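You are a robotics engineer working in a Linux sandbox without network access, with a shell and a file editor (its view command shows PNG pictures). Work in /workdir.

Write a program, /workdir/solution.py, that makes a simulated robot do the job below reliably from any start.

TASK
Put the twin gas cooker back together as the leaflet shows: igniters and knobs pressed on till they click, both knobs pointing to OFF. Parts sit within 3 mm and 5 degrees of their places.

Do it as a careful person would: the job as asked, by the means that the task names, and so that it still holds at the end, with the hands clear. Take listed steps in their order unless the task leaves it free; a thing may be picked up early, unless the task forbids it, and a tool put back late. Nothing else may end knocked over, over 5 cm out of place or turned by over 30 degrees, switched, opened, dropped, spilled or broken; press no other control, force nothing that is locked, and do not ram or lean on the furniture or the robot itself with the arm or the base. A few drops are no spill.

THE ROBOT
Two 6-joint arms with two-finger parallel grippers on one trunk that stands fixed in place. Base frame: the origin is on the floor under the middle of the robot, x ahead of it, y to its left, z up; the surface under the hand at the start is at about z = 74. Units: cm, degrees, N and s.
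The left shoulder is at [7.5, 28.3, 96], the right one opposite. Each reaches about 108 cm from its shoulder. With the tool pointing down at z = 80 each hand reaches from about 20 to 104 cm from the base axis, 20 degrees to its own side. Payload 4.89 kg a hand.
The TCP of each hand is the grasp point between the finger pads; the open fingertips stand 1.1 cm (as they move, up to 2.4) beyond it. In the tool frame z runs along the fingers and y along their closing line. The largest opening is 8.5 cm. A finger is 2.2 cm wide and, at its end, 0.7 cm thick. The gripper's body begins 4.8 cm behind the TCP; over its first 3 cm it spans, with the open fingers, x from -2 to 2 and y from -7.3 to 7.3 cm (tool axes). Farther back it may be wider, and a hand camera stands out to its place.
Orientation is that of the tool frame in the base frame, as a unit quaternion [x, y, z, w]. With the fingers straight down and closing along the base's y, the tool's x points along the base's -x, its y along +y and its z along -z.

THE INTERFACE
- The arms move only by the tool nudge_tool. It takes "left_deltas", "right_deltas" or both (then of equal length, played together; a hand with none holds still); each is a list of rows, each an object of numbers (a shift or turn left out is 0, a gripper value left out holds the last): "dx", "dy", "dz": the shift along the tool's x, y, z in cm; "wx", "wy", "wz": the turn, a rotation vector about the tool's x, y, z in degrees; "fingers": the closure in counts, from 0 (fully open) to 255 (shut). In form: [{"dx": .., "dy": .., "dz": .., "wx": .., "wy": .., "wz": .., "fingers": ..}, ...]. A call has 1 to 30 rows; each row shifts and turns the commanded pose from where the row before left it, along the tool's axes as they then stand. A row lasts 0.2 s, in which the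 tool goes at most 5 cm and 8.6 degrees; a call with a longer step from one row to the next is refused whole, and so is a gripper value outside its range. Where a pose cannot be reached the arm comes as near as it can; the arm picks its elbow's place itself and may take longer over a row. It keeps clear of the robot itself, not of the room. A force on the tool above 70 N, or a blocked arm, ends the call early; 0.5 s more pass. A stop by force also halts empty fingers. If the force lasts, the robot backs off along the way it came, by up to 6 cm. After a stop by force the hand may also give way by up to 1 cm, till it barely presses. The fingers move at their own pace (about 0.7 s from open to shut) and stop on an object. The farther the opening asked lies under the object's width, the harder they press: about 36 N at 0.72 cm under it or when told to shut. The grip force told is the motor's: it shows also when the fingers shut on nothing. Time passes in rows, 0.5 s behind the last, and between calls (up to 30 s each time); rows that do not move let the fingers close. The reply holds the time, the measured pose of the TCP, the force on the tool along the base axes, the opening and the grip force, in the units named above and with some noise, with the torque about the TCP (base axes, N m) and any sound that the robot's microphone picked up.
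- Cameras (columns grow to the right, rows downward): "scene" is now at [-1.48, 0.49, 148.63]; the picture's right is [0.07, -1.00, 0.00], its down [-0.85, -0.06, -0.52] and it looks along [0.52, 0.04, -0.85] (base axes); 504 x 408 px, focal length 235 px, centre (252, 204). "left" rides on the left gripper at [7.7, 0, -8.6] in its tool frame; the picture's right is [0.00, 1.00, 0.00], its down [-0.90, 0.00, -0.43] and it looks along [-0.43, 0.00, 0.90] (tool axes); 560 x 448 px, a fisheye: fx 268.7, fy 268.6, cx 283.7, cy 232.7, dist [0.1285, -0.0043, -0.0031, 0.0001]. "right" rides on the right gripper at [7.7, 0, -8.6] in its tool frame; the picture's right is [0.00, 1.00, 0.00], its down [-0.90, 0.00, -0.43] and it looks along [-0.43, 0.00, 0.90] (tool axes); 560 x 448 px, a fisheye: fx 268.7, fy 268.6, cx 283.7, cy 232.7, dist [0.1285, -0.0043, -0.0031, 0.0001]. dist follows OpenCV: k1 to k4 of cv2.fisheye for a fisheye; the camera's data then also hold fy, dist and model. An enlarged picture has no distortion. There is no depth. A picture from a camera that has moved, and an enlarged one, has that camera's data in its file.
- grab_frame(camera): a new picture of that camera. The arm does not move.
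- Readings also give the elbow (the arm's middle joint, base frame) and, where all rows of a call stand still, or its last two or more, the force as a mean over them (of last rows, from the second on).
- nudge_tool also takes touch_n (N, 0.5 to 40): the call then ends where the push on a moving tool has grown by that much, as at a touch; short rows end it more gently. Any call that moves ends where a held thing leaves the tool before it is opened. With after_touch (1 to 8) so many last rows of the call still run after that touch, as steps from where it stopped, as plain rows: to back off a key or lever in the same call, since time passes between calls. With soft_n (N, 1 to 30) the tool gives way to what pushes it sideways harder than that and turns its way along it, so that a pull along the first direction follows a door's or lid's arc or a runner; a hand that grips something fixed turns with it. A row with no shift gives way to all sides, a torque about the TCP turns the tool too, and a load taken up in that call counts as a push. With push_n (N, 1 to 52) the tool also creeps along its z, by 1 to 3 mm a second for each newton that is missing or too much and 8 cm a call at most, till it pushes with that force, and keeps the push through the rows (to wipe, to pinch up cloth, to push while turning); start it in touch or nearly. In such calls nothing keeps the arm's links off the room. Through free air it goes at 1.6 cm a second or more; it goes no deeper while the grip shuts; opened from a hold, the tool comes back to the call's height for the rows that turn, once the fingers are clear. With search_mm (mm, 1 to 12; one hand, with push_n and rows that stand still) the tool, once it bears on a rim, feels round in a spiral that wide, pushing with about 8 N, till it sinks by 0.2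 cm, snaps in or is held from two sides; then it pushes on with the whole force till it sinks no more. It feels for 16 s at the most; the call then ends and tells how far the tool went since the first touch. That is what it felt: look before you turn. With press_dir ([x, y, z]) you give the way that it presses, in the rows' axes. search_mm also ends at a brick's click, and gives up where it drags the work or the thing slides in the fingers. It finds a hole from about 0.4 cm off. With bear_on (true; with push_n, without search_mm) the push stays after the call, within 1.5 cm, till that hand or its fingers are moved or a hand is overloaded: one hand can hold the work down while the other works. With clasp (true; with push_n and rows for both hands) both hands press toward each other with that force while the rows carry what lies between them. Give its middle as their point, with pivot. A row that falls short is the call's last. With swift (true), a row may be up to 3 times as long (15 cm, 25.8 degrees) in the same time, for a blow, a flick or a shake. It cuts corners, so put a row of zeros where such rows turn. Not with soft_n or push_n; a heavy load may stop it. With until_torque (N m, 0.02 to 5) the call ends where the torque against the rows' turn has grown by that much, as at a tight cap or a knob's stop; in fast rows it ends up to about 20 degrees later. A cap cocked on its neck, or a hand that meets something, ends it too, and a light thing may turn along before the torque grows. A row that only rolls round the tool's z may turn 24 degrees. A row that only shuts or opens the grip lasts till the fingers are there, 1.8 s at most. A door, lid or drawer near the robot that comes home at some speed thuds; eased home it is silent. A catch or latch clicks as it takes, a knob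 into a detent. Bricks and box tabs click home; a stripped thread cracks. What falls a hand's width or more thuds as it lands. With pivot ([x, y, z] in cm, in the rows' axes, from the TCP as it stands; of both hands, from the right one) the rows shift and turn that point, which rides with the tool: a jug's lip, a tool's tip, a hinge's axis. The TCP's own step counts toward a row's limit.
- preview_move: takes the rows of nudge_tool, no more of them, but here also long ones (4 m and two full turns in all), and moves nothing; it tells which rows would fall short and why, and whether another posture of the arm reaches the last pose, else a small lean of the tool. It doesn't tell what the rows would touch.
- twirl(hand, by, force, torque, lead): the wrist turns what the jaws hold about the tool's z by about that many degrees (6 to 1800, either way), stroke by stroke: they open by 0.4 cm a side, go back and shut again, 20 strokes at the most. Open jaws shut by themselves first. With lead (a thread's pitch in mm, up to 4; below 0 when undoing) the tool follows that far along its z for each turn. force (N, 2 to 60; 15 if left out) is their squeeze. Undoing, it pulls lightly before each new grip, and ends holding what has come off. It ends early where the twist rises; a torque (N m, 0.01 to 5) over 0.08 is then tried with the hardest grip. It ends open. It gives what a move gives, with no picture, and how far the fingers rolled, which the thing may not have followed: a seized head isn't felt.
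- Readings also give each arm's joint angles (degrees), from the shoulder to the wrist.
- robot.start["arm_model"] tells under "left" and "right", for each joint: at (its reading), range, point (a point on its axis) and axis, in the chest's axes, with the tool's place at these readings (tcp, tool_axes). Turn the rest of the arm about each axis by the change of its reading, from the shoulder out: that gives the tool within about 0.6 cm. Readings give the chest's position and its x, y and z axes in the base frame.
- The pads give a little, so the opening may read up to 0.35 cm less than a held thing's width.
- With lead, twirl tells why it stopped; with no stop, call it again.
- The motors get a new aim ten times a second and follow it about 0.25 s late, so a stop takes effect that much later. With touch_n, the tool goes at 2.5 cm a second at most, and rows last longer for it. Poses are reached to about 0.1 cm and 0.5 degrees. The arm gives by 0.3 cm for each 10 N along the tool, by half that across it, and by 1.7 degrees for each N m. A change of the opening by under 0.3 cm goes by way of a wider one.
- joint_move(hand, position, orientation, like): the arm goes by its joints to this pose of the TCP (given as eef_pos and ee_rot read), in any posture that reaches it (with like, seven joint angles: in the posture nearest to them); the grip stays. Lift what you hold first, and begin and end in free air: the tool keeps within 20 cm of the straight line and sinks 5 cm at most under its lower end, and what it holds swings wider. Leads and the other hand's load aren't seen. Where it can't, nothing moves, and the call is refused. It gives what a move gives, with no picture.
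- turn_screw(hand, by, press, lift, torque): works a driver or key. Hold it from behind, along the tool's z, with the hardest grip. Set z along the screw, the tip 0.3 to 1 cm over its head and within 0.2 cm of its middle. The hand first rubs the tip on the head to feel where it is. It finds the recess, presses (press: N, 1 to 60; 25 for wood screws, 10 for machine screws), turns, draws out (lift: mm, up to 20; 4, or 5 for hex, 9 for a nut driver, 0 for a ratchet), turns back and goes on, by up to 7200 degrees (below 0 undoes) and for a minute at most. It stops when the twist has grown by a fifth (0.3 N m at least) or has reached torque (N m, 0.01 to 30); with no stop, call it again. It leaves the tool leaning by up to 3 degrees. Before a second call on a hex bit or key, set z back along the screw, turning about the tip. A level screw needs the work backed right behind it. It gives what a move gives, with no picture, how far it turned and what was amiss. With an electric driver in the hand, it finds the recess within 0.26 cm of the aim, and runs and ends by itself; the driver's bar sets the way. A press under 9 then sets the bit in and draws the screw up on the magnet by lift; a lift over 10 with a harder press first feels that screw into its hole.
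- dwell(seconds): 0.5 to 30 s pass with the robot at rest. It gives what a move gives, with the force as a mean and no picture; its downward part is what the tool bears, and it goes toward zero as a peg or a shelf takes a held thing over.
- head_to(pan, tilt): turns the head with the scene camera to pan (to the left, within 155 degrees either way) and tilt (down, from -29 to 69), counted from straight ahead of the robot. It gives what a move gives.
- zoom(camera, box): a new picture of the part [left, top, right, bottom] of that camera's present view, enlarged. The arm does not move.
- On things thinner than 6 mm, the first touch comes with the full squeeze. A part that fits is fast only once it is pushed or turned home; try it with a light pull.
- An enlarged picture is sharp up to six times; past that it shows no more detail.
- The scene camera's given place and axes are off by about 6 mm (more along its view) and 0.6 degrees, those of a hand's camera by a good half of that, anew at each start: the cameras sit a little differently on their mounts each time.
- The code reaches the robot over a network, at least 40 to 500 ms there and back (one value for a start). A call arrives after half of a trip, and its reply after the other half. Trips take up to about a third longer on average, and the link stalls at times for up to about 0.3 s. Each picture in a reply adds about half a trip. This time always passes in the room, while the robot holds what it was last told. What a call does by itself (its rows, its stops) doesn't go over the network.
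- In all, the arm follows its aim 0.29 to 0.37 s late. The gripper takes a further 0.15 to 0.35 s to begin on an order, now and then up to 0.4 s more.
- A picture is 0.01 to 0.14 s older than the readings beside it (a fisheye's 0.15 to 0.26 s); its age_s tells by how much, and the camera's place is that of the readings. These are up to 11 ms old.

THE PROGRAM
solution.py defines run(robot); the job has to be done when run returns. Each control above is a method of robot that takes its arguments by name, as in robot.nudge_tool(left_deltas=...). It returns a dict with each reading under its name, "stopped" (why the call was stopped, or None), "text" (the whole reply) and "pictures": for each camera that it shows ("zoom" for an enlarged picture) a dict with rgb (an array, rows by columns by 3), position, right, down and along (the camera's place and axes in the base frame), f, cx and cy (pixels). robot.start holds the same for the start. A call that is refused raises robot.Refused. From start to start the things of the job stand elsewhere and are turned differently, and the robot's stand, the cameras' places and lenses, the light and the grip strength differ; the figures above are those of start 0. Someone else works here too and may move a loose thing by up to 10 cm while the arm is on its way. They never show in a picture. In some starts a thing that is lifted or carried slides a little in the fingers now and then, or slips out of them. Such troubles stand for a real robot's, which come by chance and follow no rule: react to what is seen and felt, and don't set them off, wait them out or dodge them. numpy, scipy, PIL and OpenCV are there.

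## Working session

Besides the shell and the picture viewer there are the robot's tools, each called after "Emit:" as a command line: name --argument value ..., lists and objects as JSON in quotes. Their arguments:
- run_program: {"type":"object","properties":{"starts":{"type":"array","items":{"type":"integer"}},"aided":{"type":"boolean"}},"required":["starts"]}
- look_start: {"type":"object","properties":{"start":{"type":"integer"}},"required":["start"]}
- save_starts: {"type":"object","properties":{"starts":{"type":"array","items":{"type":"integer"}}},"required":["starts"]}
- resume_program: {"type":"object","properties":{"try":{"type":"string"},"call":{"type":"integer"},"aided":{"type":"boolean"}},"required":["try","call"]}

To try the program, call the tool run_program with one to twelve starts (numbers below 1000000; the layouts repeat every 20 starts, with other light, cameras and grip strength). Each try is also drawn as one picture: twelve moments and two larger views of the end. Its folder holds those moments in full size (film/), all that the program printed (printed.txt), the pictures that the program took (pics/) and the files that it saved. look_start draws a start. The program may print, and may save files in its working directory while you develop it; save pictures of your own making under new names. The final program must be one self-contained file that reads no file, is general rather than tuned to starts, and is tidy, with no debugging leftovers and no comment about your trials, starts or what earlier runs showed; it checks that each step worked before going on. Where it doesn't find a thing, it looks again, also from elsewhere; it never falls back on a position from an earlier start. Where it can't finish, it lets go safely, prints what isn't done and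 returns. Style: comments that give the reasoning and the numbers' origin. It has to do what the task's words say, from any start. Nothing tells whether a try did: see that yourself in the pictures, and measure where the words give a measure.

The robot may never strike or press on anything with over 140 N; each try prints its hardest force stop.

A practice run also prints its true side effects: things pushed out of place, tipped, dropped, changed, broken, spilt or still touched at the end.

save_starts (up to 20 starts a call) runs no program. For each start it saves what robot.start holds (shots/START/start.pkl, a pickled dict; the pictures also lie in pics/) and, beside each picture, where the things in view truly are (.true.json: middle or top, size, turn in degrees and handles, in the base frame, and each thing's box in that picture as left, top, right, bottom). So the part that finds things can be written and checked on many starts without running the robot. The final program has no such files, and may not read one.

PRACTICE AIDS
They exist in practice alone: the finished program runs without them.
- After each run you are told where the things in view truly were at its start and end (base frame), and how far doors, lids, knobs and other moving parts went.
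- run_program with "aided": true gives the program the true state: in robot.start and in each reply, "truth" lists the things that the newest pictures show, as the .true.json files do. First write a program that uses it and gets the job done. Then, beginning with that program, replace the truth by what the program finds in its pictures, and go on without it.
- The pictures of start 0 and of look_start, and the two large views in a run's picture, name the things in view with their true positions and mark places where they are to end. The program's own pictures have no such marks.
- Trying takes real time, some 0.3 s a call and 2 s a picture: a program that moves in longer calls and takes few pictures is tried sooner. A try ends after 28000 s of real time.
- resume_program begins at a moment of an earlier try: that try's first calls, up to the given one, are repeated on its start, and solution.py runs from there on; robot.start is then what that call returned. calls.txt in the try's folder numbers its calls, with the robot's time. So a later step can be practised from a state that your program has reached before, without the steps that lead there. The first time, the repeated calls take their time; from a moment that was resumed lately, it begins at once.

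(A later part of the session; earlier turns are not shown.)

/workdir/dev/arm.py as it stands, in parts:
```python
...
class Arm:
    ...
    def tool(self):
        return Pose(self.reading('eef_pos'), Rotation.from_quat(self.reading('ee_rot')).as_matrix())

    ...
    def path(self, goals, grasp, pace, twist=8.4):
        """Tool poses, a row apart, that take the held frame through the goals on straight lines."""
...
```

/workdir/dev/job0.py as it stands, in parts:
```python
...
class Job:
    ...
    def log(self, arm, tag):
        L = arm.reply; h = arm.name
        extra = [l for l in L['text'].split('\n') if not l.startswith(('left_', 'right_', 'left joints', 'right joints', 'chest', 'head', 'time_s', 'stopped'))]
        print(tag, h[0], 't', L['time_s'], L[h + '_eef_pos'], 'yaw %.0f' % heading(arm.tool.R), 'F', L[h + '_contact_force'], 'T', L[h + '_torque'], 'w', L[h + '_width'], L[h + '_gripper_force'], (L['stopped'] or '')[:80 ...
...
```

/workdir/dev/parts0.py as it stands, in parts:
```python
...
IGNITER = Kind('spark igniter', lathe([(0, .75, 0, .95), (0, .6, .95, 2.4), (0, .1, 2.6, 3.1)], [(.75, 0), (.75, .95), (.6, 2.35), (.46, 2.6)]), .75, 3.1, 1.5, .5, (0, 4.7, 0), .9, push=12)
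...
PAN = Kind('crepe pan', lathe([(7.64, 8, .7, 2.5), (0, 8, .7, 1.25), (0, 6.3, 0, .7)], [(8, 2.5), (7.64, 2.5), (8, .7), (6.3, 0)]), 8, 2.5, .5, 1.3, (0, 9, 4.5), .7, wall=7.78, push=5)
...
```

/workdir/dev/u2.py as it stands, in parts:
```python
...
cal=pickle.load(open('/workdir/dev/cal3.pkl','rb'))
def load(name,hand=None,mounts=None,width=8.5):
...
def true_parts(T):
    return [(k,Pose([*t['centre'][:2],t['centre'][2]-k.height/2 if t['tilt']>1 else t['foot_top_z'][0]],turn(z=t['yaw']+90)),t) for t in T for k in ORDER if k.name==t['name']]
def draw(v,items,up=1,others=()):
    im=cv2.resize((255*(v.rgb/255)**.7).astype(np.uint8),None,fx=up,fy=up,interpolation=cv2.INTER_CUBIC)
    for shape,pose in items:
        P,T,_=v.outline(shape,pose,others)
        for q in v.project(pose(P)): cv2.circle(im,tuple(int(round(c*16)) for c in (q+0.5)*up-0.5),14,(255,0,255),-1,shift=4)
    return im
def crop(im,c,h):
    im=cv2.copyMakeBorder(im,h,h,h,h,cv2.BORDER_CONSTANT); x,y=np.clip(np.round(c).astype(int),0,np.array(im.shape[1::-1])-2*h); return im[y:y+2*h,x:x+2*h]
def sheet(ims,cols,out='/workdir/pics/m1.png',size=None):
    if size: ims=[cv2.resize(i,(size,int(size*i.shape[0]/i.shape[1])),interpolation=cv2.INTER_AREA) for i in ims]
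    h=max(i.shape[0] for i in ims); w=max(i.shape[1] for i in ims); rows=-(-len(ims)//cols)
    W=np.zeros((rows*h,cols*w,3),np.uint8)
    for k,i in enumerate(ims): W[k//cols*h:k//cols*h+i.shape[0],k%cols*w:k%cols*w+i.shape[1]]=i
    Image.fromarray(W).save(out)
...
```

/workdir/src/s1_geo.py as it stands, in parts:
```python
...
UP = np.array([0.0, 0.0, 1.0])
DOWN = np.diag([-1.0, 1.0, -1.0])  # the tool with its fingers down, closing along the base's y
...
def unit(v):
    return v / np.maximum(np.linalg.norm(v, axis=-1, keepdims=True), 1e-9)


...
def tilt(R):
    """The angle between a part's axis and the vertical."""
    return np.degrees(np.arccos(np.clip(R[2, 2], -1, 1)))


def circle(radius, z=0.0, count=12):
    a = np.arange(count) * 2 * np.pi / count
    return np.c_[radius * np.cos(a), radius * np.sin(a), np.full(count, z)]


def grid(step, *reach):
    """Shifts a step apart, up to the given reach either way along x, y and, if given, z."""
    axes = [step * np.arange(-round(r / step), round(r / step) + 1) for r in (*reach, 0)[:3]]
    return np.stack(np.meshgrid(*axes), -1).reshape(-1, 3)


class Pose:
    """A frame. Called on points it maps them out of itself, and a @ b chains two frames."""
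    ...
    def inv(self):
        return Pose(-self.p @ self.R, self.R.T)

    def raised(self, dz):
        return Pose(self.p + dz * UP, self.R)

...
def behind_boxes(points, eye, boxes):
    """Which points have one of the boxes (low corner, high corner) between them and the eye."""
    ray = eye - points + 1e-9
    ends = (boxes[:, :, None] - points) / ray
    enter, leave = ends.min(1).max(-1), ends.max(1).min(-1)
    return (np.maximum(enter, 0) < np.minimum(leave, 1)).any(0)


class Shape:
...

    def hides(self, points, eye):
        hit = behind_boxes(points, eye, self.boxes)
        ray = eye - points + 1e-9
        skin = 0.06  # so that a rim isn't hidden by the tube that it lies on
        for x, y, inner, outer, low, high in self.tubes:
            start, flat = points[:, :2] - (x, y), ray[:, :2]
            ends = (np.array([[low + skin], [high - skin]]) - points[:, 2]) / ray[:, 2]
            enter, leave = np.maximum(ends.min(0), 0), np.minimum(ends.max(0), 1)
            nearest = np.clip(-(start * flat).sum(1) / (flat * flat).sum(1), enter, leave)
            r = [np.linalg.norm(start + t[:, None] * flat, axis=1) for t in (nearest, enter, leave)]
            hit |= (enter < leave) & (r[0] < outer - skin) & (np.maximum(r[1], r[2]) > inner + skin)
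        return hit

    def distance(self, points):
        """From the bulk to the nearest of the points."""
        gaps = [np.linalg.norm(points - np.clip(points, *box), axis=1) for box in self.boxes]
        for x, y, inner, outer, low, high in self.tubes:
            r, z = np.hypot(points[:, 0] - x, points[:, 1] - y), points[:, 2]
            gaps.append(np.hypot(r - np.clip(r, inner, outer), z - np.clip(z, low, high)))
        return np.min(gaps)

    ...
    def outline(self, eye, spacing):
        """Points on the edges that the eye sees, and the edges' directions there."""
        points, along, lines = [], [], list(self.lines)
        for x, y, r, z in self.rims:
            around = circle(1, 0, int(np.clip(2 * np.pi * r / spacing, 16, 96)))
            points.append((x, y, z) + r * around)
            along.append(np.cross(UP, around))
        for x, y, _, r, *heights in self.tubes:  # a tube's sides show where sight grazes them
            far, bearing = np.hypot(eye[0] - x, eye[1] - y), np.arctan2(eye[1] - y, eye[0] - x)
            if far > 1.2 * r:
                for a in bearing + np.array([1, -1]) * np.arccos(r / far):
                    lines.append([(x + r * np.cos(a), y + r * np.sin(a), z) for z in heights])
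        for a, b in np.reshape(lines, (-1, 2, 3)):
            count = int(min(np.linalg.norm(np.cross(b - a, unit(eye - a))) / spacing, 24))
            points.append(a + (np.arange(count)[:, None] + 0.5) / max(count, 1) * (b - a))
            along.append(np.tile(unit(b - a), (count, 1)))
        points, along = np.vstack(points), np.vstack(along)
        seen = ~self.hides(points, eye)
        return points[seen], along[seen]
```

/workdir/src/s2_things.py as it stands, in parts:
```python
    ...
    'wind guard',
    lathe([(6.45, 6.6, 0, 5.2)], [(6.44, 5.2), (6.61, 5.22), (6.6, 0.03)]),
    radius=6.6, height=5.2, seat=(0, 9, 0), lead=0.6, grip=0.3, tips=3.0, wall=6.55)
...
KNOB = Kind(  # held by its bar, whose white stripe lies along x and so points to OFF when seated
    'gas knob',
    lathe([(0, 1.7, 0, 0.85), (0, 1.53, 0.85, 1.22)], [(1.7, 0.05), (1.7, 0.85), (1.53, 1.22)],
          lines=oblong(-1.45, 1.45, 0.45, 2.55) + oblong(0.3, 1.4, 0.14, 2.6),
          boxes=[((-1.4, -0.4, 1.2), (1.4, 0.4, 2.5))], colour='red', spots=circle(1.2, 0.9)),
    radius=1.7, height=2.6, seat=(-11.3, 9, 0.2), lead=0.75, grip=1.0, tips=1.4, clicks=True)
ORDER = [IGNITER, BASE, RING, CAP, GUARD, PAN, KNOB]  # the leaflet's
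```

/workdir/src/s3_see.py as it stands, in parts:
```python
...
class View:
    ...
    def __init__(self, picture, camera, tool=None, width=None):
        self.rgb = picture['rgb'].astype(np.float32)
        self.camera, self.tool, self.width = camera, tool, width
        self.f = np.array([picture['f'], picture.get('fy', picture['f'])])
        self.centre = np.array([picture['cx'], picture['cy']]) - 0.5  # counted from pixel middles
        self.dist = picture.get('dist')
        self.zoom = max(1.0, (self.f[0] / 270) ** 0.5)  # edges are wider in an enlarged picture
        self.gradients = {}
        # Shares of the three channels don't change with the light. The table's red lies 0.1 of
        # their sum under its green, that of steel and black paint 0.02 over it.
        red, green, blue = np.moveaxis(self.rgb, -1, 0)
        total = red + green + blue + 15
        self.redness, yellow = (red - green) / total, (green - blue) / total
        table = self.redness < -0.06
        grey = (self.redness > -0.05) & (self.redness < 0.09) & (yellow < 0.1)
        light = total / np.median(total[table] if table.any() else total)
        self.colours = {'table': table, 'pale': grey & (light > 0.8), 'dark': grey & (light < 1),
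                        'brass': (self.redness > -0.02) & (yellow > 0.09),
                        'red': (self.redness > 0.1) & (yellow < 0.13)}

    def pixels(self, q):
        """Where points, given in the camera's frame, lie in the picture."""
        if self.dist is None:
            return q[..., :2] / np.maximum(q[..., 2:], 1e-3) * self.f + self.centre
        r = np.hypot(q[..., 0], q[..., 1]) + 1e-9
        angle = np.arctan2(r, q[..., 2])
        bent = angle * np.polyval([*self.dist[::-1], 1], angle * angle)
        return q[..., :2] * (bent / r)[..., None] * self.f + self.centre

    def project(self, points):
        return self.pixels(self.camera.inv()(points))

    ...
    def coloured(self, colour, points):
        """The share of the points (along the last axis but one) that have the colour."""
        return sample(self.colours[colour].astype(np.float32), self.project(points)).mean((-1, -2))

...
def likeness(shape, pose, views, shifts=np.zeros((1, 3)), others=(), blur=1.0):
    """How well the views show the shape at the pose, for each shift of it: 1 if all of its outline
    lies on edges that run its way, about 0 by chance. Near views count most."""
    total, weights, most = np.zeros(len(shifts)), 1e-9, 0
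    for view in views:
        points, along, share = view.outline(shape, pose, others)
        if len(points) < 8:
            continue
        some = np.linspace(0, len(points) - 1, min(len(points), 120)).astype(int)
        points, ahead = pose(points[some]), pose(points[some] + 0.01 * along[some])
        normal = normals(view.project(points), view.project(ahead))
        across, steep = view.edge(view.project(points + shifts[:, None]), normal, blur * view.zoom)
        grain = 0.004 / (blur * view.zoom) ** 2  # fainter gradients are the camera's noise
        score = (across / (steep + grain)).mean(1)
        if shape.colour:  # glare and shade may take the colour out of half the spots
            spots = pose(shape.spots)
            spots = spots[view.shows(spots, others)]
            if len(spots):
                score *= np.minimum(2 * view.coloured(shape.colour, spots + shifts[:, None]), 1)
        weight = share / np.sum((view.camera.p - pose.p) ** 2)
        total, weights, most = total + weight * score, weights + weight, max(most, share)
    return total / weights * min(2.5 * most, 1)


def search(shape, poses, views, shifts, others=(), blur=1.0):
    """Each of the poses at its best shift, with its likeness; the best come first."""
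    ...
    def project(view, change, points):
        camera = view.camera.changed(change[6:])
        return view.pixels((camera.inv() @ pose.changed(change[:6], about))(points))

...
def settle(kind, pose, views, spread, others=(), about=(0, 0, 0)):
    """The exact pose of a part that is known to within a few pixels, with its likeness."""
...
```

View /workdir/pics/m1.png

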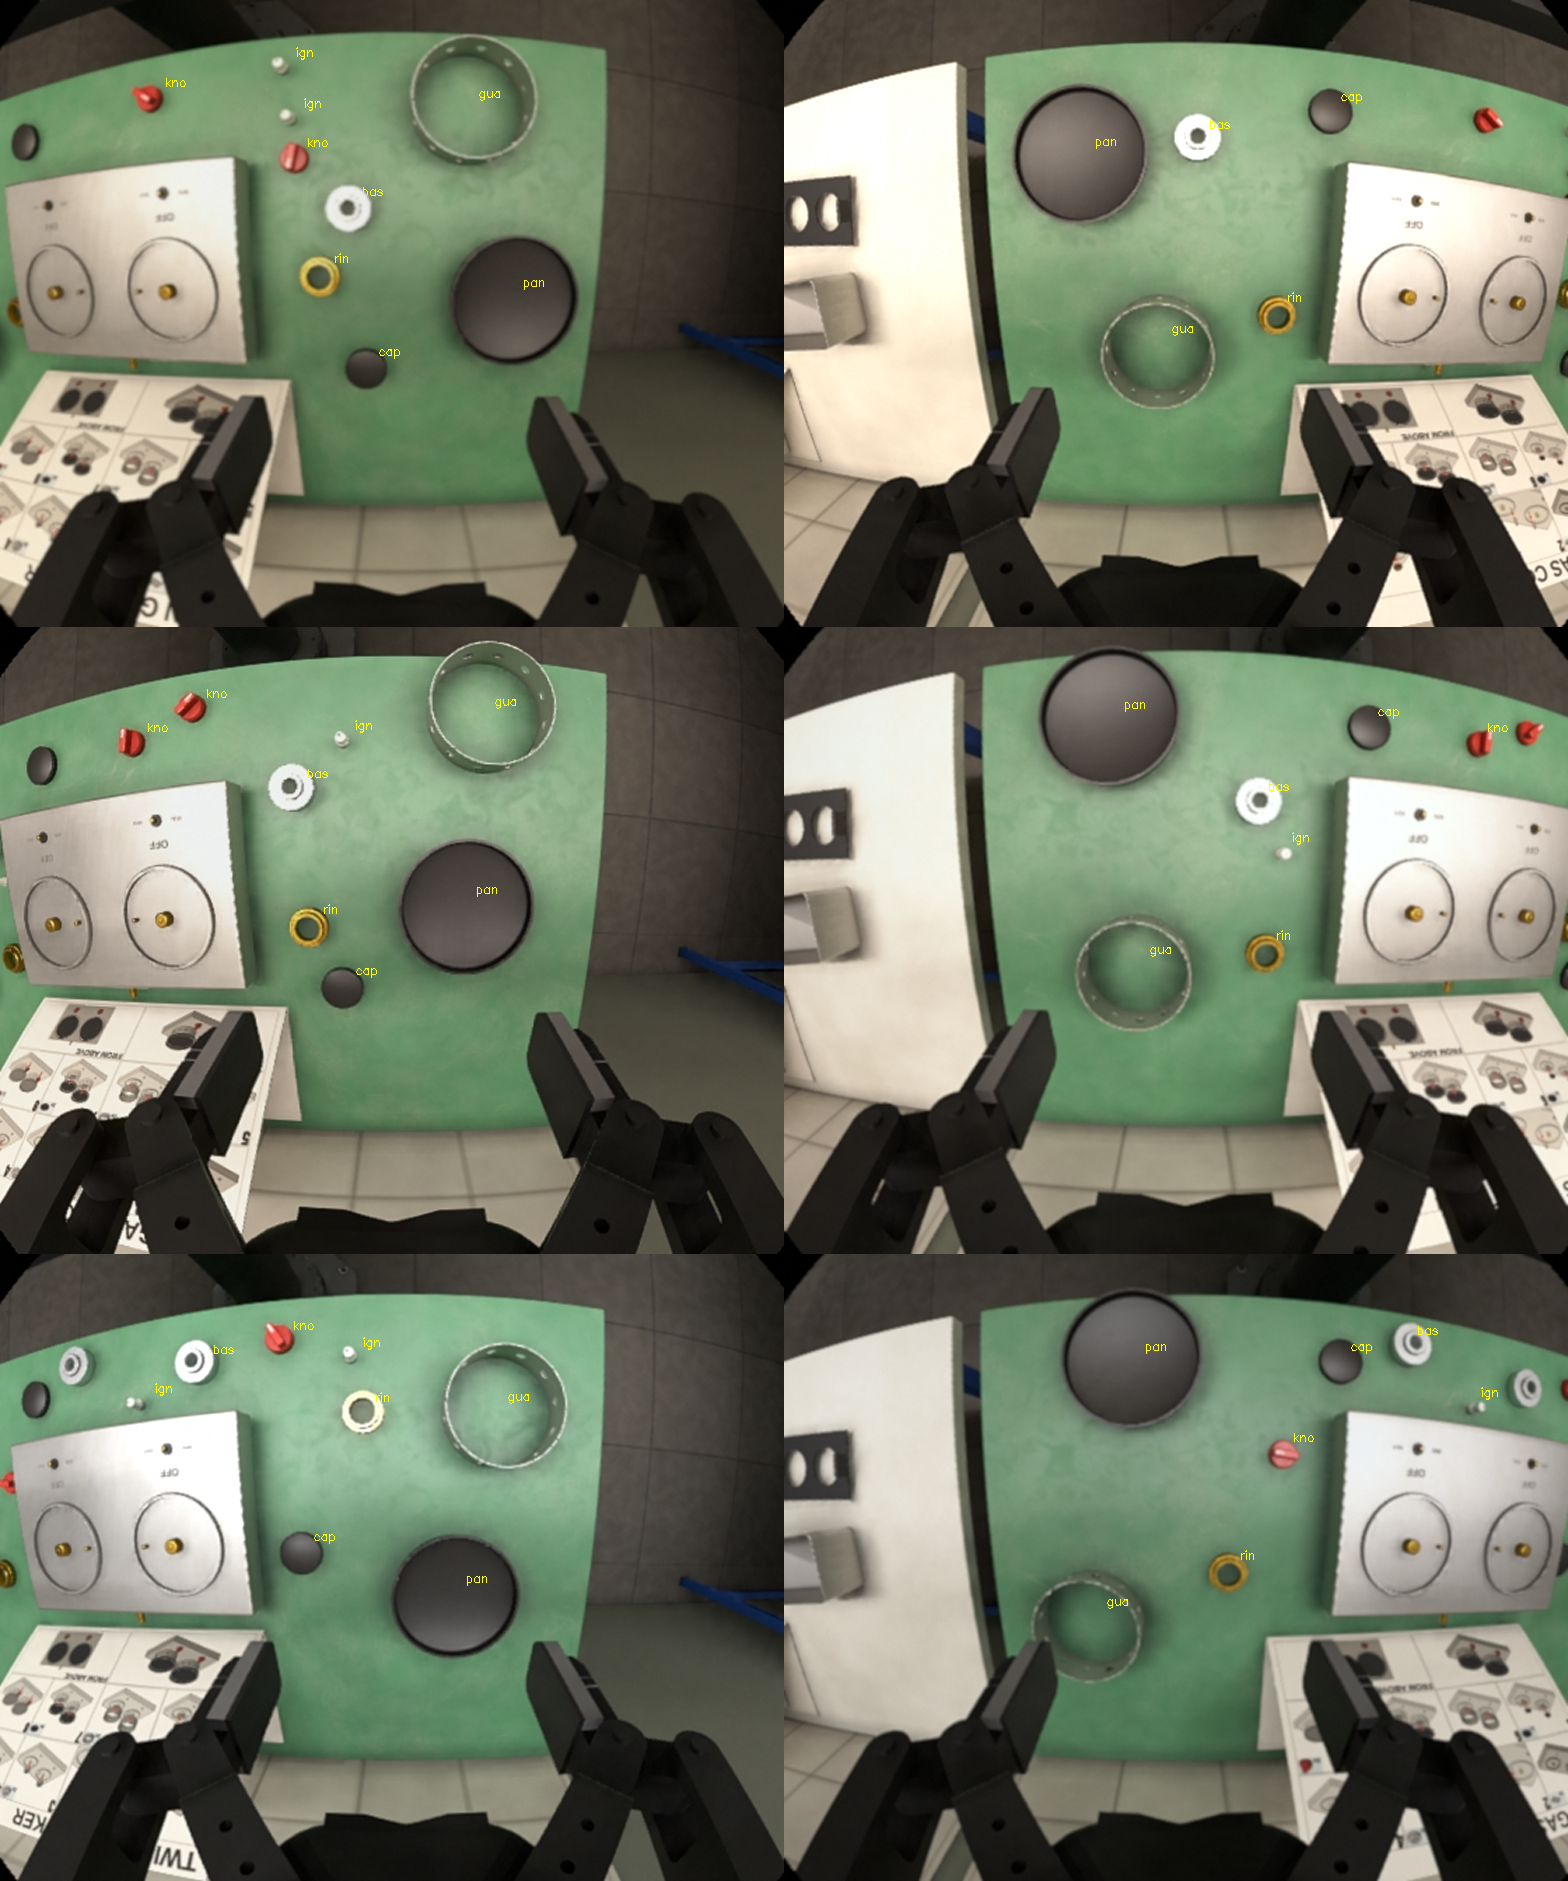

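```bash
cd /workdir/src; python - <<'E'
s=open('s1_geo.py').read()
a=s.index("    def hides(self"); b=s.index("    def distance(self")
s=s[:a]+'''    def hides(self, points, eye):
        x, y, inner, outer, low, high = np.reshape(self.tubes, (-1, 6)).T[..., None]
        skin = 0.06  # so that a rim isn't hidden by the tube that it lies on
        x, y, z = points[:, 0] - x, points[:, 1] - y, points[:, 2]
        dx, dy, dz = (eye - points + 1e-9).T
        ends = (low + skin - z) / dz, (high - skin - z) / dz
        enter, leave = np.maximum(np.minimum(*ends), 0), np.minimum(np.maximum(*ends), 1)
        nearest = np.clip(-(x * dx + y * dy) / (dx * dx + dy * dy), enter, leave)
        r = [np.hypot(x + t * dx, y + t * dy) for t in (nearest, enter, leave)]
        hit = (enter < leave) & (r[0] < outer - skin) & (np.maximum(r[1], r[2]) > inner + skin)
        return hit.any(0) | behind_boxes(points, eye, self.boxes)

'''+s[b:]
s=s.replace("along.append(np.cross(UP, around))","along.append(around[:, [1, 0, 2]] * (-1, 1, 0))")
s=s.replace("count = int(min(np.linalg.norm(np.cross(b - a, unit(eye - a))) / spacing, 24))","sight = unit(eye - a)\n            count = int(min(np.linalg.norm(b - a - (b - a) @ sight * sight) / spacing, 24))")
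open('s1_geo.py','w').write(s)
s=open('s3_see.py').read()
a=s.index("        # Shares of the three"); b=s.index("    def pixels")
s=s[:a]+'''        # Shares of the three channels hardly change with the light. The green table's red lies 0.1
        # of their sum under its green (0.04 in glare), that of steel and black paint 0.02 over it.
        red, green, blue = np.moveaxis(self.rgb, -1, 0)
        total = red + green + blue + 15
        self.redness, yellow = (red - green) / total, (green - blue) / total
        table = self.redness < -0.03
        grey = (self.redness > -0.045) & (self.redness < 0.09) & (yellow < 0.1)
        light = total / np.median(total[table] if table.any() else total)
        masks = {'table': table, 'pale': grey & (light > 0.8), 'dark': grey & (light < 1),
                 'not dark': table | (light > 1), 'brass': (self.redness > -0.02) & (yellow > 0.06),
                 'red': (self.redness > 0.1) & (yellow < 0.13)}
        self.colours = {name: mask.astype(np.float32) for name, mask in masks.items()}

'''+s[b:]
s=s.replace("self.colours[colour].astype(np.float32)","self.colours[colour]")
s=s.replace("take the colour out of half the spots","take the colour out of most spots").replace("np.minimum(2 * view.coloured","np.minimum(3 * view.coloured")
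open('s3_see.py','w').write(s)
s=open('s2_things.py').read()
s=s.replace("""[(6.44, 5.2), (6.61, 5.22), (6.6, 0.03)]),""","""[(6.44, 5.2), (6.61, 5.22), (6.6, 0.03)],
          colour='not dark', spots=circle(4.5, 2)),""")
open('s2_things.py','w').write(s)
E
cd ../dev; cat > t18.py <<'E'
from u2 import *
S={}
for r in cal:
  for k in ORDER:
    n=k.name.split()[1]
    for tag in ('over','overz'):
      for f in sorted(glob.glob(f'{r}/*{n}_{tag}.png')):
        v=load(f,None,cal[r][0]); c=[a for a in true_parts(v.truth) if a[0] is k]
        if not c: continue
        _,p,t=min(c,key=lambda a:np.linalg.norm(a[1].p-v.tool.p))
        if t['tilt']>1 or np.linalg.norm(p.p-v.tool.p)>12: continue
        p=Pose([*p.p[:2],t['centre'][2]-{'cap':.58,'ring':.85,'igniter':1.55}.get(n,k.height/2)],v.tool.R@DOWN if k is not KNOB else p.R)
        st=p.raised(.3)@Pose([.05,.1,0])
        sh=grid(.08,0,.32,.8)@v.tool.R.T
        s0,q=search(k.shape,[st],[v],sh)[0]
        out=[s0]
        for sp in ((.1,.2,.1),(1,1,1)):
            s,u=settle(k,q,[v],(*sp,3 if k.wall else .3,2)); out+=[*(p.inv()@u).p]
        S.setdefault((n,tag),[]).append(out+[s,tilt(u.R)])
for k,a in S.items():
    a=np.array(a); print('%-8s %-5s %2d'%(*k,len(a)),'score',np.percentile(a[:,7],[0,50]),'tight mean',a[:,1:4].mean(0),'sd',a[:,1:4].std(0),'free mean',a[:,4:7].mean(0),'sd',a[:,4:7].std(0),'max',abs(a[:,4:7]).max(0),'tilt %.1f'%a[:,8].max())
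E
python t18.py
```

```text
igniter  over  22 score [0.06 0.26] tight mean [ 0.04 -0.04  0.83] sd [0.02 0.09 0.26] free mean [-0.   -0.04  0.87] sd [0.11 0.09 0.33] max [0.23 0.26 1.31] tilt 0.7
igniter  overz 22 score [0.19 0.61] tight mean [0.04 0.02 0.04] sd [0.01 0.06 0.28] free mean [ 0.11  0.02 -0.07] sd [0.04 0.05 0.28] max [0.23 0.16 0.92] tilt 1.4
base     over  21 score [0.62 0.74] tight mean [ 0.03 -0.01 -0.05] sd [0.02 0.04 0.04] free mean [ 0.02 -0.   -0.04] sd [0.04 0.04 0.03] max [0.1  0.09 0.11] tilt 0.7
base     overz 21 score [0.76 0.82] tight mean [-0.01  0.    0.  ] sd [0.02 0.04 0.04] free mean [-0.03  0.    0.02] sd [0.04 0.04 0.03] max [0.14 0.1  0.08] tilt 0.5
ring     over  17 score [0.73 0.78] tight mean [ 0.04 -0.01 -0.08] sd [0.02 0.04 0.03] free mean [ 0.02 -0.01 -0.05] sd [0.05 0.04 0.04] max [0.13 0.1  0.13] tilt 0.9
ring     overz 17 score [0.85 0.88] tight mean [ 0.   -0.01 -0.03] sd [0.03 0.04 0.03] free mean [-0.01 -0.01 -0.01] sd [0.04 0.04 0.03] max [0.09 0.09 0.08] tilt 0.7
cap      over  14 score [0.73 0.79] tight mean [ 0.06  0.   -0.04] sd [0.01 0.04 0.07] free mean [ 0.05 -0.   -0.03] sd [0.05 0.04 0.04] max [0.13 0.09 0.11] tilt 0.5
cap      overz 14 score [0.43 0.83] tight mean [0.03 0.   0.02] sd [0.03 0.04 0.05] free mean [0.02 0.   0.03] sd [0.05 0.04 0.04] max [0.09 0.08 0.11] tilt 0.5
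guard    over  14 score [0.82 0.94] tight mean [ 0.05  0.01 -0.08] sd [0.02 0.06 0.08] free mean [ 0.04  0.   -0.12] sd [0.04 0.05 0.08] max [0.1  0.1  0.24] tilt 2.2
guard    overz 14 score [0.84 0.91] tight mean [ 0.05 -0.   -0.09] sd [0.02 0.07 0.08] free mean [ 0.05  0.04 -0.11] sd [0.05 0.06 0.11] max [0.12 0.14 0.3 ] tilt 1.9
pan      over   8 score [0.7  0.79] tight mean [ 0.03  0.09 -0.5 ] sd [0.05 0.14 0.03] free mean [-0.03  0.06 -0.45] sd [0.11 0.17 0.14] max [0.17 0.27 0.74] tilt 7.0
pan      overz  8 score [0.67 0.83] tight mean [ 0.02  0.12 -0.5 ] sd [0.04 0.09 0.01] free mean [-0.02  0.07 -0.44] sd [0.08 0.14 0.12] max [0.11 0.32 0.72] tilt 6.1
knob     over  10 score [0.44 0.82] tight mean [ 0.08  0.01 -0.02] sd [0.02 0.04 0.39] free mean [ 0.11  0.01 -0.03] sd [0.03 0.04 0.43] max [0.17 0.06 1.25] tilt 0.8
knob     overz 10 score [0.25 0.86] tight mean [ 0.01  0.02 -0.  ] sd [0.09 0.04 0.19] free mean [ 0.01  0.02 -0.01] sd [0.1  0.04 0.19] max [0.26 0.08 0.55] tilt 0.5
```

```bash
cd /workdir/dev; cat > t19.py <<'E'
from u2 import *
ims=[]
for k,fs in ((IGNITER,sorted(glob.glob('../runs/01[01]_*/*igniter_overz.png'))[::2][:10]),(KNOB,sorted(glob.glob('../runs/01[01]_*/*knob_overz.png'))[::2][:5]),(PAN,sorted(glob.glob('../runs/01[01]_*/*pan_over.png'))[::2][:5])):
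    for f in fs:
        r=os.path.dirname(f); v=load(f,None,cal[r][0]); c=[a for a in true_parts(v.truth) if a[0] is k]
        _,p,t=min(c,key=lambda a:np.linalg.norm(a[1].p-v.tool.p))
        if k is PAN: print(t)
        p=Pose([*p.p[:2],t['centre'][2]-k.height/2],v.tool.R@DOWN if k is not KNOB else p.R)
        s,u=settle(k,p,[v],(.1,.2,.1,3 if k.wall else .3,2))
        h=(max(k.radius,k.height/2)*1.5+.2)/np.linalg.norm(p.p-v.camera.p)*v.f[0]; up=160/h
        im=crop(draw(v,[(k.shape,u)] if k is PAN else [],up),(v.project(p([0,0,k.height/2]))+.5)*up,160).copy(); cv2.putText(im,'%.2f'%s,(3,14),0,.5,(255,255,0)); ims.append(im)
sheet(ims,5)
E
python t19.py
```

```text
{'name': 'crepe pan', 'centre': [52.4, 2.2, 87.1], 'size': [16.0, 16.0, 2.5], 'yaw': 61.0, 'tilt': 1, 'foot_top_z': [85.7, 88.5]}
{'name': 'crepe pan', 'centre': [62.3, -1.6, 86.6], 'size': [16.0, 16.0, 2.5], 'yaw': 139.0, 'tilt': 0, 'foot_top_z': [85.4, 87.9]}
{'name': 'crepe pan', 'centre': [64.4, 5.9, 86.6], 'size': [16.0, 16.0, 2.5], 'yaw': -42.0, 'tilt': 0, 'foot_top_z': [85.3, 87.8]}
{'name': 'crepe pan', 'centre': [65.0, -14.1, 86.7], 'size': [16.0, 16.0, 2.5], 'yaw': 40.0, 'tilt': 1, 'foot_top_z': [85.3, 88.1]}
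{'name': 'crepe pan', 'centre': [65.9, -9.5, 86.7], 'size': [16.0, 16.0, 2.5], 'yaw': 5.0, 'tilt': 0, 'foot_top_z': [85.4, 88.1]}
```

View /workdir/pics/m1.png

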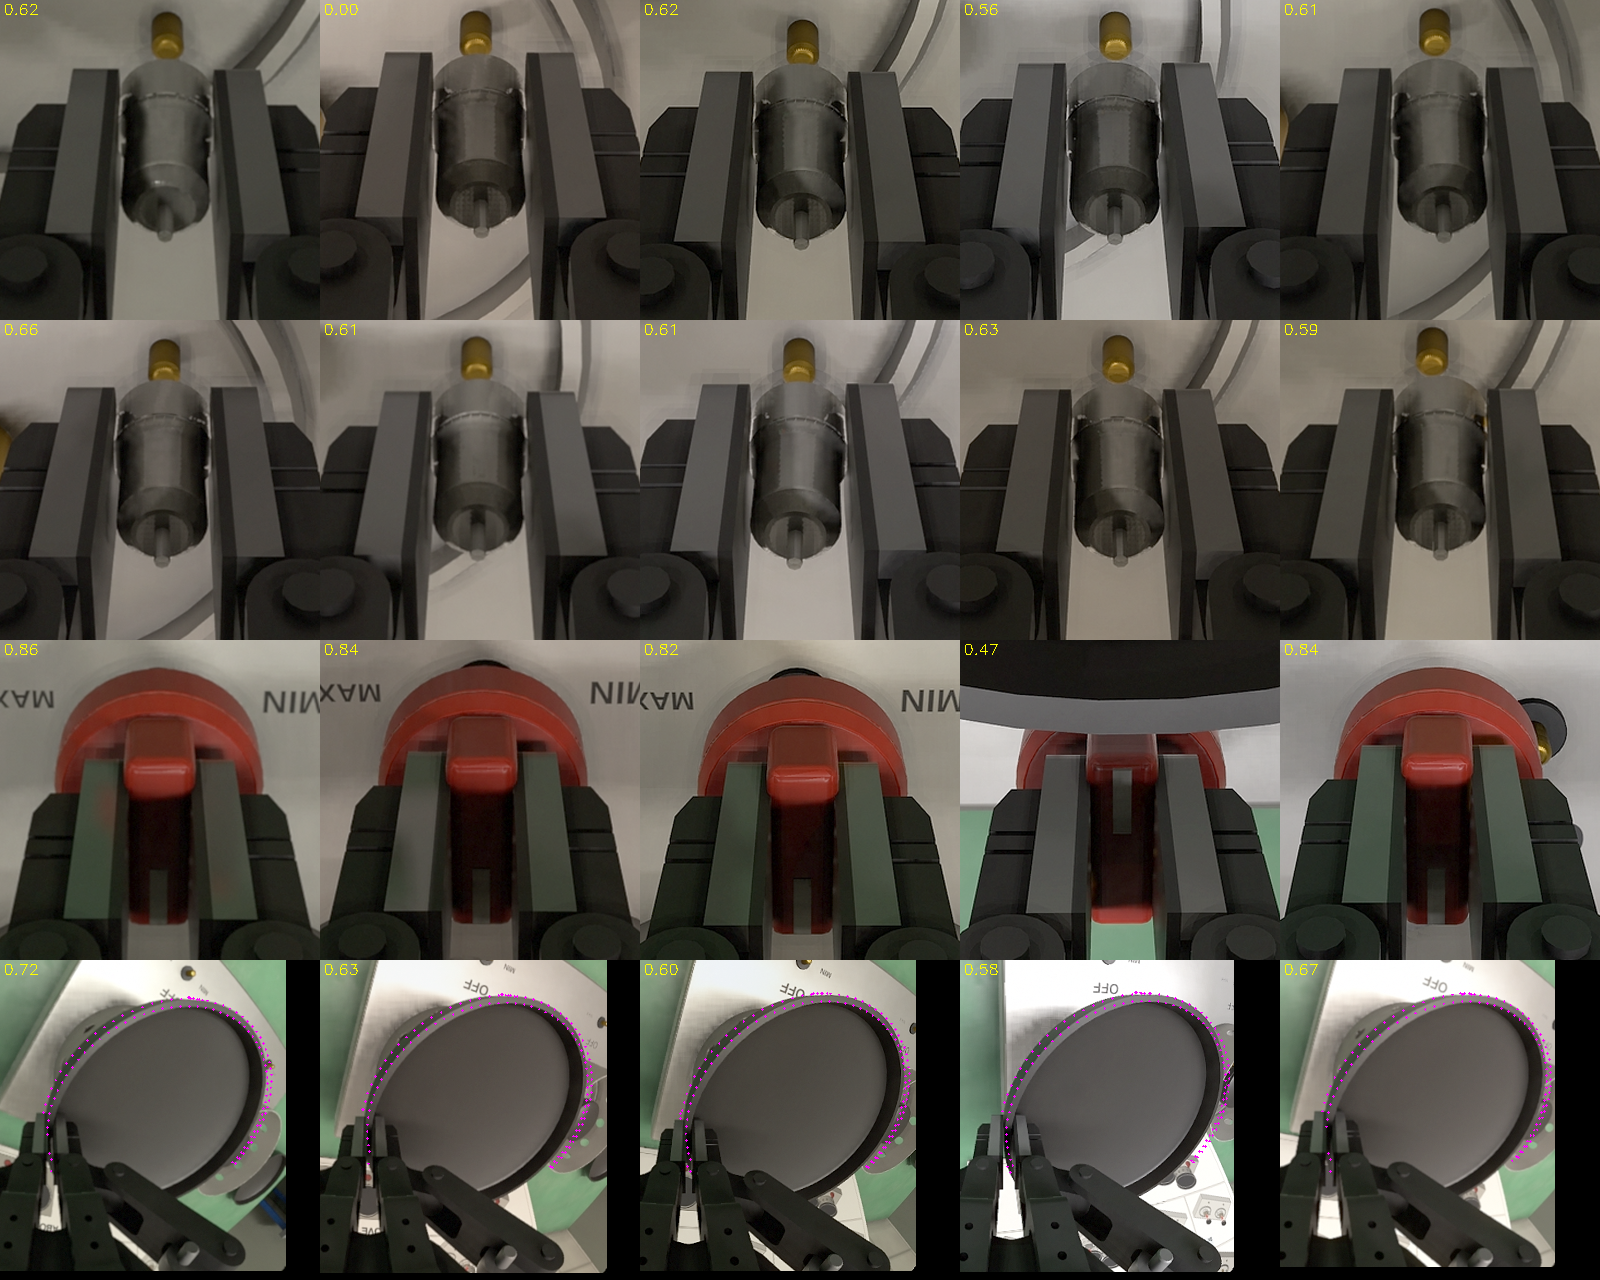

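```bash
cd /workdir; grep -h -o "heard[^']*" runs/01[013]_*/log.txt | sort | uniq -c; grep -h "over " runs/011_start210/log.txt | head -3 | cut -c1-330; grep -h -E "^(touch|push|search|lowered|lift)" runs/013_start205/log.txt | cut -c1-330 | tail -22; grep -h -E "left the|leaves|slip" runs/01[013]_*/log.txt | cut -c1-300 | head -3
```

```text
      1 heard: pop
     21 heard: snap
over r t 58.0 [65.57, -5.12, 84.21] yaw 1 F [1.1, 0.7, 0.8] T [0.02, -0.02, 0.0] w 1.47 31.7  []
   truth over [65.5, -5.1, 82.8] 88.0 1 [81.3, 84.4]
over l t 88.2 [65.36, 4.13, 84.2] yaw 1 F [0.1, -0.2, -0.6] T [-0.04, 0.0, 0.04] w 1.48 31.8  []
lift 0 r t 29.2 [81.26, -54.48, 81.42] yaw -15 F [-0.7, 1.1, -2.2] T [-0.12, 0.02, 0.0] w 0.46 23.7  []
touch 0.03 r t 40.4 [64.63, -20.6, 84.48] yaw -1 F [0.5, 1.0, -2.3] T [-0.11, 0.03, -0.03] w 0.46 23.3 stopped in row 7 (right hand): the force on the tool changed by as much as was a []
push 0.02 r t 42.0 [64.64, -20.59, 84.47] yaw -1 F [-1.4, -1.1, 5.0] T [-0.14, 0.05, -0.03] w 0.46 23.9  []
lift 0 l t 63.2 [48.53, 28.03, 81.27] yaw -0 F [-0.2, -1.1, -2.6] T [-0.14, -0.03, -0.02] w 0.48 23.6  []
touch -0.07 l t 72.8 [61.14, -1.7, 84.4] yaw -30 F [0.5, 0.9, -2.0] T [-0.06, 0.05, -0.03] w 0.48 23.7 stopped in row 7 (left hand): the force on the tool changed by as much as was as []
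push -0.08 l t 74.4 [61.17, -1.7, 84.38] yaw -30 F [-0.8, 1.1, 3.0] T [-0.12, -0.04, -0.01] w 0.48 23.8  []
lift 56 r t 98.7 [50.14, -45.12, 90.93] yaw -30 F [0.5, -0.3, -2.9] T [-0.07, 0.02, 0.01] w 0.39 22.5  []
lowered r t 114.2 [66.46, -21.14, 89.03] yaw 15 F [-0.6, 1.0, -2.7] T [-0.13, 0.0, 0.04] w 0.39 21.9  []
touch -0.09 r t 116.7 [66.5, -21.46, 87.59] yaw 15 F [-0.6, -0.1, -2.5] T [-0.05, -0.06, 0.02] w 0.39 22.5 stopped in row 9 (right hand): the force on the tool changed by as much as was a []
push -0.05 r t 118.3 [66.5, -21.46, 87.59] yaw 15 F [-0.9, -1.2, 0.9] T [-0.04, -0.29, 0.0] w 0.39 22.5  []
lift 57 l t 143.6 [76.41, 36.4, 90.89] yaw 0 F [0.1, 0.1, -4.3] T [-0.08, 0.03, 0.03] w 0.57 24.8  []
lowered l t 159.9 [60.58, -2.44, 88.83] yaw -30 F [-0.1, -0.1, -3.4] T [-0.09, 0.0, 0.05] w 0.47 23.6  []
touch -0.06 l t 162.3 [60.47, -2.68, 87.49] yaw -30 F [0.7, 0.0, -1.6] T [-0.19, 0.03, -0.01] w 0.47 24.2 stopped in row 9 (left hand): the force on the tool changed by as much as was as []
push 0.01 l t 163.8 [60.44, -2.68, 87.49] yaw -30 F [-0.3, 1.0, 2.0] T [-0.03, 0.19, 0.05] w 0.47 24.1  []
over r t 308.4 [64.52, -37.73, 81.96] yaw -15 F [1.2, -0.3, -0.4] T [0.03, 0.07, -0.02] w 0.0 33.7 stopped in row 3 (right hand): the held thing left the tool; the commanded pose  []
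over l t 269.9 [67.9, 28.42, 85.7] yaw -15 F [-0.3, -0.4, 0.6] T [-0.04, -0.04, 0.0] w 0.02 26.1 stopped in row 9 (left hand): the held thing left the tool; the commanded pose i []
lift r t 390.1 [38.34, -50.16, 79.73] yaw -45 F [-0.6, 0.2, 0.1] T [0.02, 0.03, -0.02] w 0.0 25.9 stopped in row 6 (right hand): the held thing left the tool; the commanded pose  []
```

```bash
cd /workdir; grep -h -B3 -A3 "heard: pop" runs/01[013]_*/log.txt | cut -c1-260;  grep -h -E "snap" runs/01[013]_*/log.txt | cut -c1-60 | awk '{print $1,$2}' | tr '\n' ';'; grep -l "heard: pop" runs/01[013]_*/log.txt; grep -c "== igniter" runs/01[01]_*/log.txt | awk -F: '{s+=$2} END {print s}';  grep -h -A22 "== igniter" runs/011_start210/log.txt | grep -v truth | cut -c1-220 | head -24
```

```text
   truth over [64.5, -0.3, 82.7] 93.0 1 [81.1, 84.3]
touch 0.68 l t 96.5 [64.62, -0.32, 82.72] yaw -30 F [-1.0, 0.3, 0.0] T [-0.02, 0.02, 0.0] w 1.46 25.9 stopped in row 6 (left hand): the force on the tool changed by as much as was as []
push 0.02 l t 98.0 [64.59, -0.31, 82.06] yaw -30 F [-3.3, 2.6, 11.2] T [-0.24, 0.08, 0.04] w 1.46 25.8  ['heard: snap']
open l t 100.4 [64.58, -0.32, 82.1] yaw -30 F [0.1, -0.5, 0.5] T [-0.03, 0.01, 0.03] w 2.37 0.2  ['heard: pop']
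   truth end [64.5, -0.3, 80.7] 92.0 0 [79.1, 82.2]
== base -1 right score 1.62 yaws -0 45
above r t 111.8 [42.37, -30.17, 82.18] yaw -0 F [-0.2, 0.6, -0.7] T [0.03, -0.01, 0.0] w 6.86 0.1  []
push 0.02;touch 0.24;touch 0.28;touch 0.06;touch -0.08;push 0.01;touch 0.02;push 0.06;push 0.02;touch -0.03;touch 0.03;touch 0.06;push 0.05;touch 0.04;push 0.07;push 0.00;touch 0.05;push 0.06;push -0.04;touch 0.04;push 0.04;runs/011_start205/log.txt
27
== igniter -1 right score 0.84 yaws -0 1
above r t 46.3 [59.53, -24.64, 83.0] yaw 0 F [0.5, 0.5, -0.4] T [0.04, -0.01, 0.02] w 3.08 0.0  []
down r t 50.9 [59.53, -24.6, 76.96] yaw 0 F [-0.4, 0.7, -0.9] T [0.0, 0.01, -0.02] w 3.08 0.1  []
grip r t 52.4 [59.53, -24.6, 76.96] yaw -0 F [-0.1, -0.3, -0.4] T [0.01, -0.01, 0.0] w 1.47 32.2  []
lift r t 54.2 [59.52, -24.72, 78.99] yaw -0 F [0.8, 0.0, -0.5] T [0.0, -0.01, -0.05] w 1.47 31.4  []
over r t 58.0 [65.57, -5.12, 84.21] yaw 1 F [1.1, 0.7, 0.8] T [0.02, -0.02, 0.0] w 1.47 31.7  []
touch 0.06 r t 62.1 [65.56, -5.17, 81.97] yaw 1 F [0.7, 0.6, -3.1] T [-0.06, 0.03, -0.03] w 1.47 31.7 stopped in row 8 (right hand): the force on the tool changed by as much as was a ['heard: snap']
push 0.05 r t 63.6 [65.57, -5.17, 81.96] yaw 1 F [-1.2, -1.7, 11.4] T [-0.04, -0.03, 0.02] w 1.47 31.9  []
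open r t 65.3 [65.56, -5.19, 82.04] yaw 1 F [-1.2, -1.6, 2.4] T [0.03, 0.03, 0.01] w 2.36 0.0  []
== igniter 1 left score 0.98 yaws -0 1
above l t 76.0 [45.8, 29.25, 83.16] yaw 0 F [0.0, 0.1, -0.1] T [0.02, 0.0, 0.0] w 3.1 0.0  []
down l t 80.5 [45.79, 29.27, 76.96] yaw 0 F [-0.5, -0.2, 0.0] T [-0.01, 0.02, 0.0] w 3.1 0.0  []
grip l t 82.0 [45.79, 29.27, 76.96] yaw 0 F [0.1, -0.2, -0.4] T [0.01, 0.03, -0.01] w 1.48 31.4  []
lift l t 83.8 [45.75, 29.19, 78.96] yaw 0 F [-0.1, -0.2, 0.1] T [0.04, 0.02, -0.01] w 1.48 31.7  []
over l t 88.2 [65.36, 4.13, 84.2] yaw 1 F [0.1, -0.2, -0.6] T [-0.04, 0.0, 0.04] w 1.48 31.8  []
touch 0.75 l t 92.0 [65.29, 4.23, 82.65] yaw 1 F [0.1, 0.0, 0.5] T [-0.03, 0.0, -0.03] w 1.48 32.0 stopped in row 6 (left hand): the force on the tool changed by as much as was as []
push 0.05 l t 93.5 [65.3, 4.23, 81.95] yaw 1 F [-0.4, 1.8, 13.6] T [0.04, 0.03, 0.02] w 1.48 31.6  ['heard: snap']
open l t 95.9 [65.32, 4.26, 82.03] yaw 1 F [-0.7, 1.3, 2.4] T [-0.03, 0.01, 0.0] w 2.4 0.1  []
== base -1 right score 1.55 yaws -0 46
above r t 107.1 [53.55, -27.79, 81.97] yaw 0 F [-0.5, -0.9, 0.6] T [0.01, 0.04, 0.02] w 6.83 0.1  []
down r t 111.2 [53.48, -27.69, 76.57] yaw 0 F [0.1, -0.1, 0.1] T [0.01, 0.01, -0.02] w 6.83 0.0  []
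grip r t 113.5 [53.49, -27.74, 76.6] yaw -0 F [-0.2, 0.2, 3.1] T [-0.04, 0.04, -0.01] w 5.13 31.8  []
lift r t 115.3 [53.47, -27.75, 78.61] yaw -0 F [-0.7, -0.2, -0.7] T [-0.01, 0.01, -0.04] w 5.13 31.1  []
over r t 119.3 [65.48, -9.54, 84.3] yaw 46 F [-0.4, -0.3, -0.2] T [0.0, 0.02, 0.0] w 5.13 31.7  []
```

```bash
cd /workdir; python - <<'E'
import glob,re
for f in sorted(glob.glob('runs/01[01]_*/log.txt')):
    for b in open(f).read().split('== ')[1:]:
        if b.startswith(('igniter','knob')) and 'truth end' in b:
            L=b.split('\n'); out=[]
            for l in L:
                m=re.match(r'(touch|push|search|open) (\S+).* F (\[.*?\]) T (\[.*?\])',l)
                if m: out.append(m[1][0]+m[2]+(' F'+m[3]+' T'+m[4] if m[1] in('push','search') else '')+(' '+re.search(r"heard: ([^']*)",l)[1].upper() if 'heard' in l else ''))
            e=[l for l in L if 'truth end' in l][0]
            print(f[14:17],L[0][:3],' | '.join(out),e[-14:])
E
```

```text
201 ign t0.88 | p0.85 F[-1.0, -1.7, 11.8] T[-0.09, 0.03, -0.01] | s0.08 F[1.0, 0.2, 1.7] T[0.0, -0.03, 0.01] | or 0 [79.1, 82.2]
201 ign t0.73 | p0.02 F[0.6, -3.3, 2.5] T[0.05, 0.02, -0.01] SNAP | ol 0 [79.0, 82.1]
201 kno t0.24 SNAP | p0.24 F[-0.5, -0.2, 11.3] T[-0.03, 0.07, -0.01] | or 0 [79.2, 81.8]
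201 kno t0.28 SNAP | p0.28 F[0.8, 0.8, 10.2] T[0.02, 0.06, 0.0] | s0.27 F[0.1, 1.3, 0.5] T[-0.02, 0.01, 0.02] | ol 0 [79.2, 81.8]
203 ign t0.15 | p0.14 F[-0.3, 1.2, 10.3] T[0.16, 0.08, -0.02] | ol 0 [79.1, 82.2]
203 ign t0.06 SNAP | p0.06 F[-1.0, 1.5, 10.5] T[0.0, 0.13, -0.01] | ol 0 [79.0, 82.1]
203 kno t-0.08 SNAP | p-0.08 F[-1.2, 1.8, 10.1] T[-0.05, 0.1, -0.03] | or 0 [79.2, 81.8]
203 kno t0.68 | p0.01 F[-0.7, 4.3, 1.2] T[-0.01, 0.0, 0.25] SNAP | ol 0 [79.2, 81.8]
204 ign t0.13 | p0.05 F[-0.7, -2.1, 12.6] T[0.16, -0.02, 0.05] | or 0 [79.1, 82.2]
204 ign t0.69 | p0.13 F[-0.4, 1.1, -0.2] T[0.01, 0.03, 0.0] | ol 0 [79.1, 82.2]
204 kno t0.65 | p0.10 F[-1.5, 2.1, 1.1] T[0.08, 0.0, -0.04] | or 0 [79.3, 81.9]
204 kno t0.02 SNAP | p0.02 F[-3.7, 0.0, 12.4] T[-0.01, 0.12, 0.07] | ol 0 [79.2, 81.8]
205 ign t0.73 | p0.06 F[-3.1, 1.6, 11.5] T[-0.03, 0.1, -0.05] SNAP | or 0 [79.0, 82.1]
205 ign t0.68 | p0.02 F[-3.3, 2.6, 11.2] T[-0.24, 0.08, 0.04] SNAP | ol POP 0 [79.1, 82.2]
205 kno t0.02 | p-0.05 F[-0.2, -1.1, 9.0] T[0.05, -0.09, -0.02] | or 4 [79.0, 81.8]
205 kno t0.64 | p-0.11 F[-4.4, -3.2, 16.6] T[0.12, 0.03, 0.01] | or 4 [79.0, 81.9]
205 kno t0.70 | p-0.04 F[-1.0, -2.5, 13.8] T[0.11, 0.01, 0.0] | or 4 [79.0, 81.9]
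205 kno t-0.05 | p-0.09 F[0.4, -0.9, 9.1] T[0.12, -0.07, 0.0] | or 4 [79.0, 81.9]
205 kno t-0.05 | p-0.09 F[-1.2, -1.8, 10.6] T[0.1, 0.01, 0.01] | or 4 [79.0, 81.9]
207 ign t0.17 | p0.14 F[0.3, 2.3, 11.5] T[0.22, 0.0, 0.0] | ol 0 [79.1, 82.2]
207 ign t-0.03 SNAP | p-0.03 F[-1.4, 1.8, 12.0] T[0.04, 0.06, -0.02] | ol 0 [79.0, 82.1]
208 ign t0.75 | p0.26 F[-0.1, -2.6, 0.7] T[-0.06, 0.0, 0.02] | s0.13 F[-4.1, 10.9, 9.8] T[0.34, 0.12, -0.03] | ol 0 [79.1, 82.2]
208 ign t0.03 SNAP | p0.03 F[0.2, -0.9, 11.6] T[-0.02, 0.0, 0.0] | ol 0 [79.0, 82.1]
210 ign t0.06 SNAP | p0.05 F[-1.2, -1.7, 11.4] T[-0.04, -0.03, 0.02] | or 0 [79.0, 82.1]
210 ign t0.75 | p0.05 F[-0.4, 1.8, 13.6] T[0.04, 0.03, 0.02] SNAP | ol 0 [79.0, 82.1]
210 kno t0.04 SNAP | p0.04 F[-0.1, 1.6, 10.8] T[-0.06, 0.12, 0.0] | or 0 [79.2, 81.8]
210 kno t0.68 | p0.07 F[-1.0, 1.6, 11.4] T[0.09, 0.03, 0.01] SNAP | ol 0 [79.2, 81.8]
212 ign t0.72 | p0.25 F[-3.1, -1.6, 9.9] T[0.12, 0.01, 0.01] | s0.21 F[-2.2, -1.2, 1.8] T[0.02, 0.07, -0.01] | or 0 [79.1, 82.2]
212 ign t0.69 | p0.00 F[-2.2, 0.1, 8.6] T[0.06, 0.08, 0.04] SNAP | ol 0 [79.0, 82.1]
214 ign t0.78 | p0.21 F[0.1, 0.4, 0.7] T[0.01, -0.03, 0.04] | or 0 [79.1, 82.2]
214 ign t0.05 SNAP | p0.04 F[-0.3, -1.5, 11.2] T[0.04, 0.06, 0.0] | ol 0 [79.0, 82.1]
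216 ign t0.13 | p0.06 F[-1.6, 1.1, 11.4] T[0.19, 0.0, 0.01] SNAP | or 0 [79.0, 82.1]
216 ign t0.62 | p-0.04 F[2.2, -0.2, 8.3] T[0.02, -0.02, -0.05] SNAP | ol 0 [79.0, 82.1]
219 ign t0.04 SNAP | p-0.00 F[-0.4, 1.6, 10.1] T[0.0, 0.02, 0.0] | or 0 [79.0, 82.1]
219 ign t0.72 | p0.04 F[-2.2, 1.7, 9.3] T[0.01, 0.07, -0.01] SNAP | ol 0 [79.0, 82.1]
```

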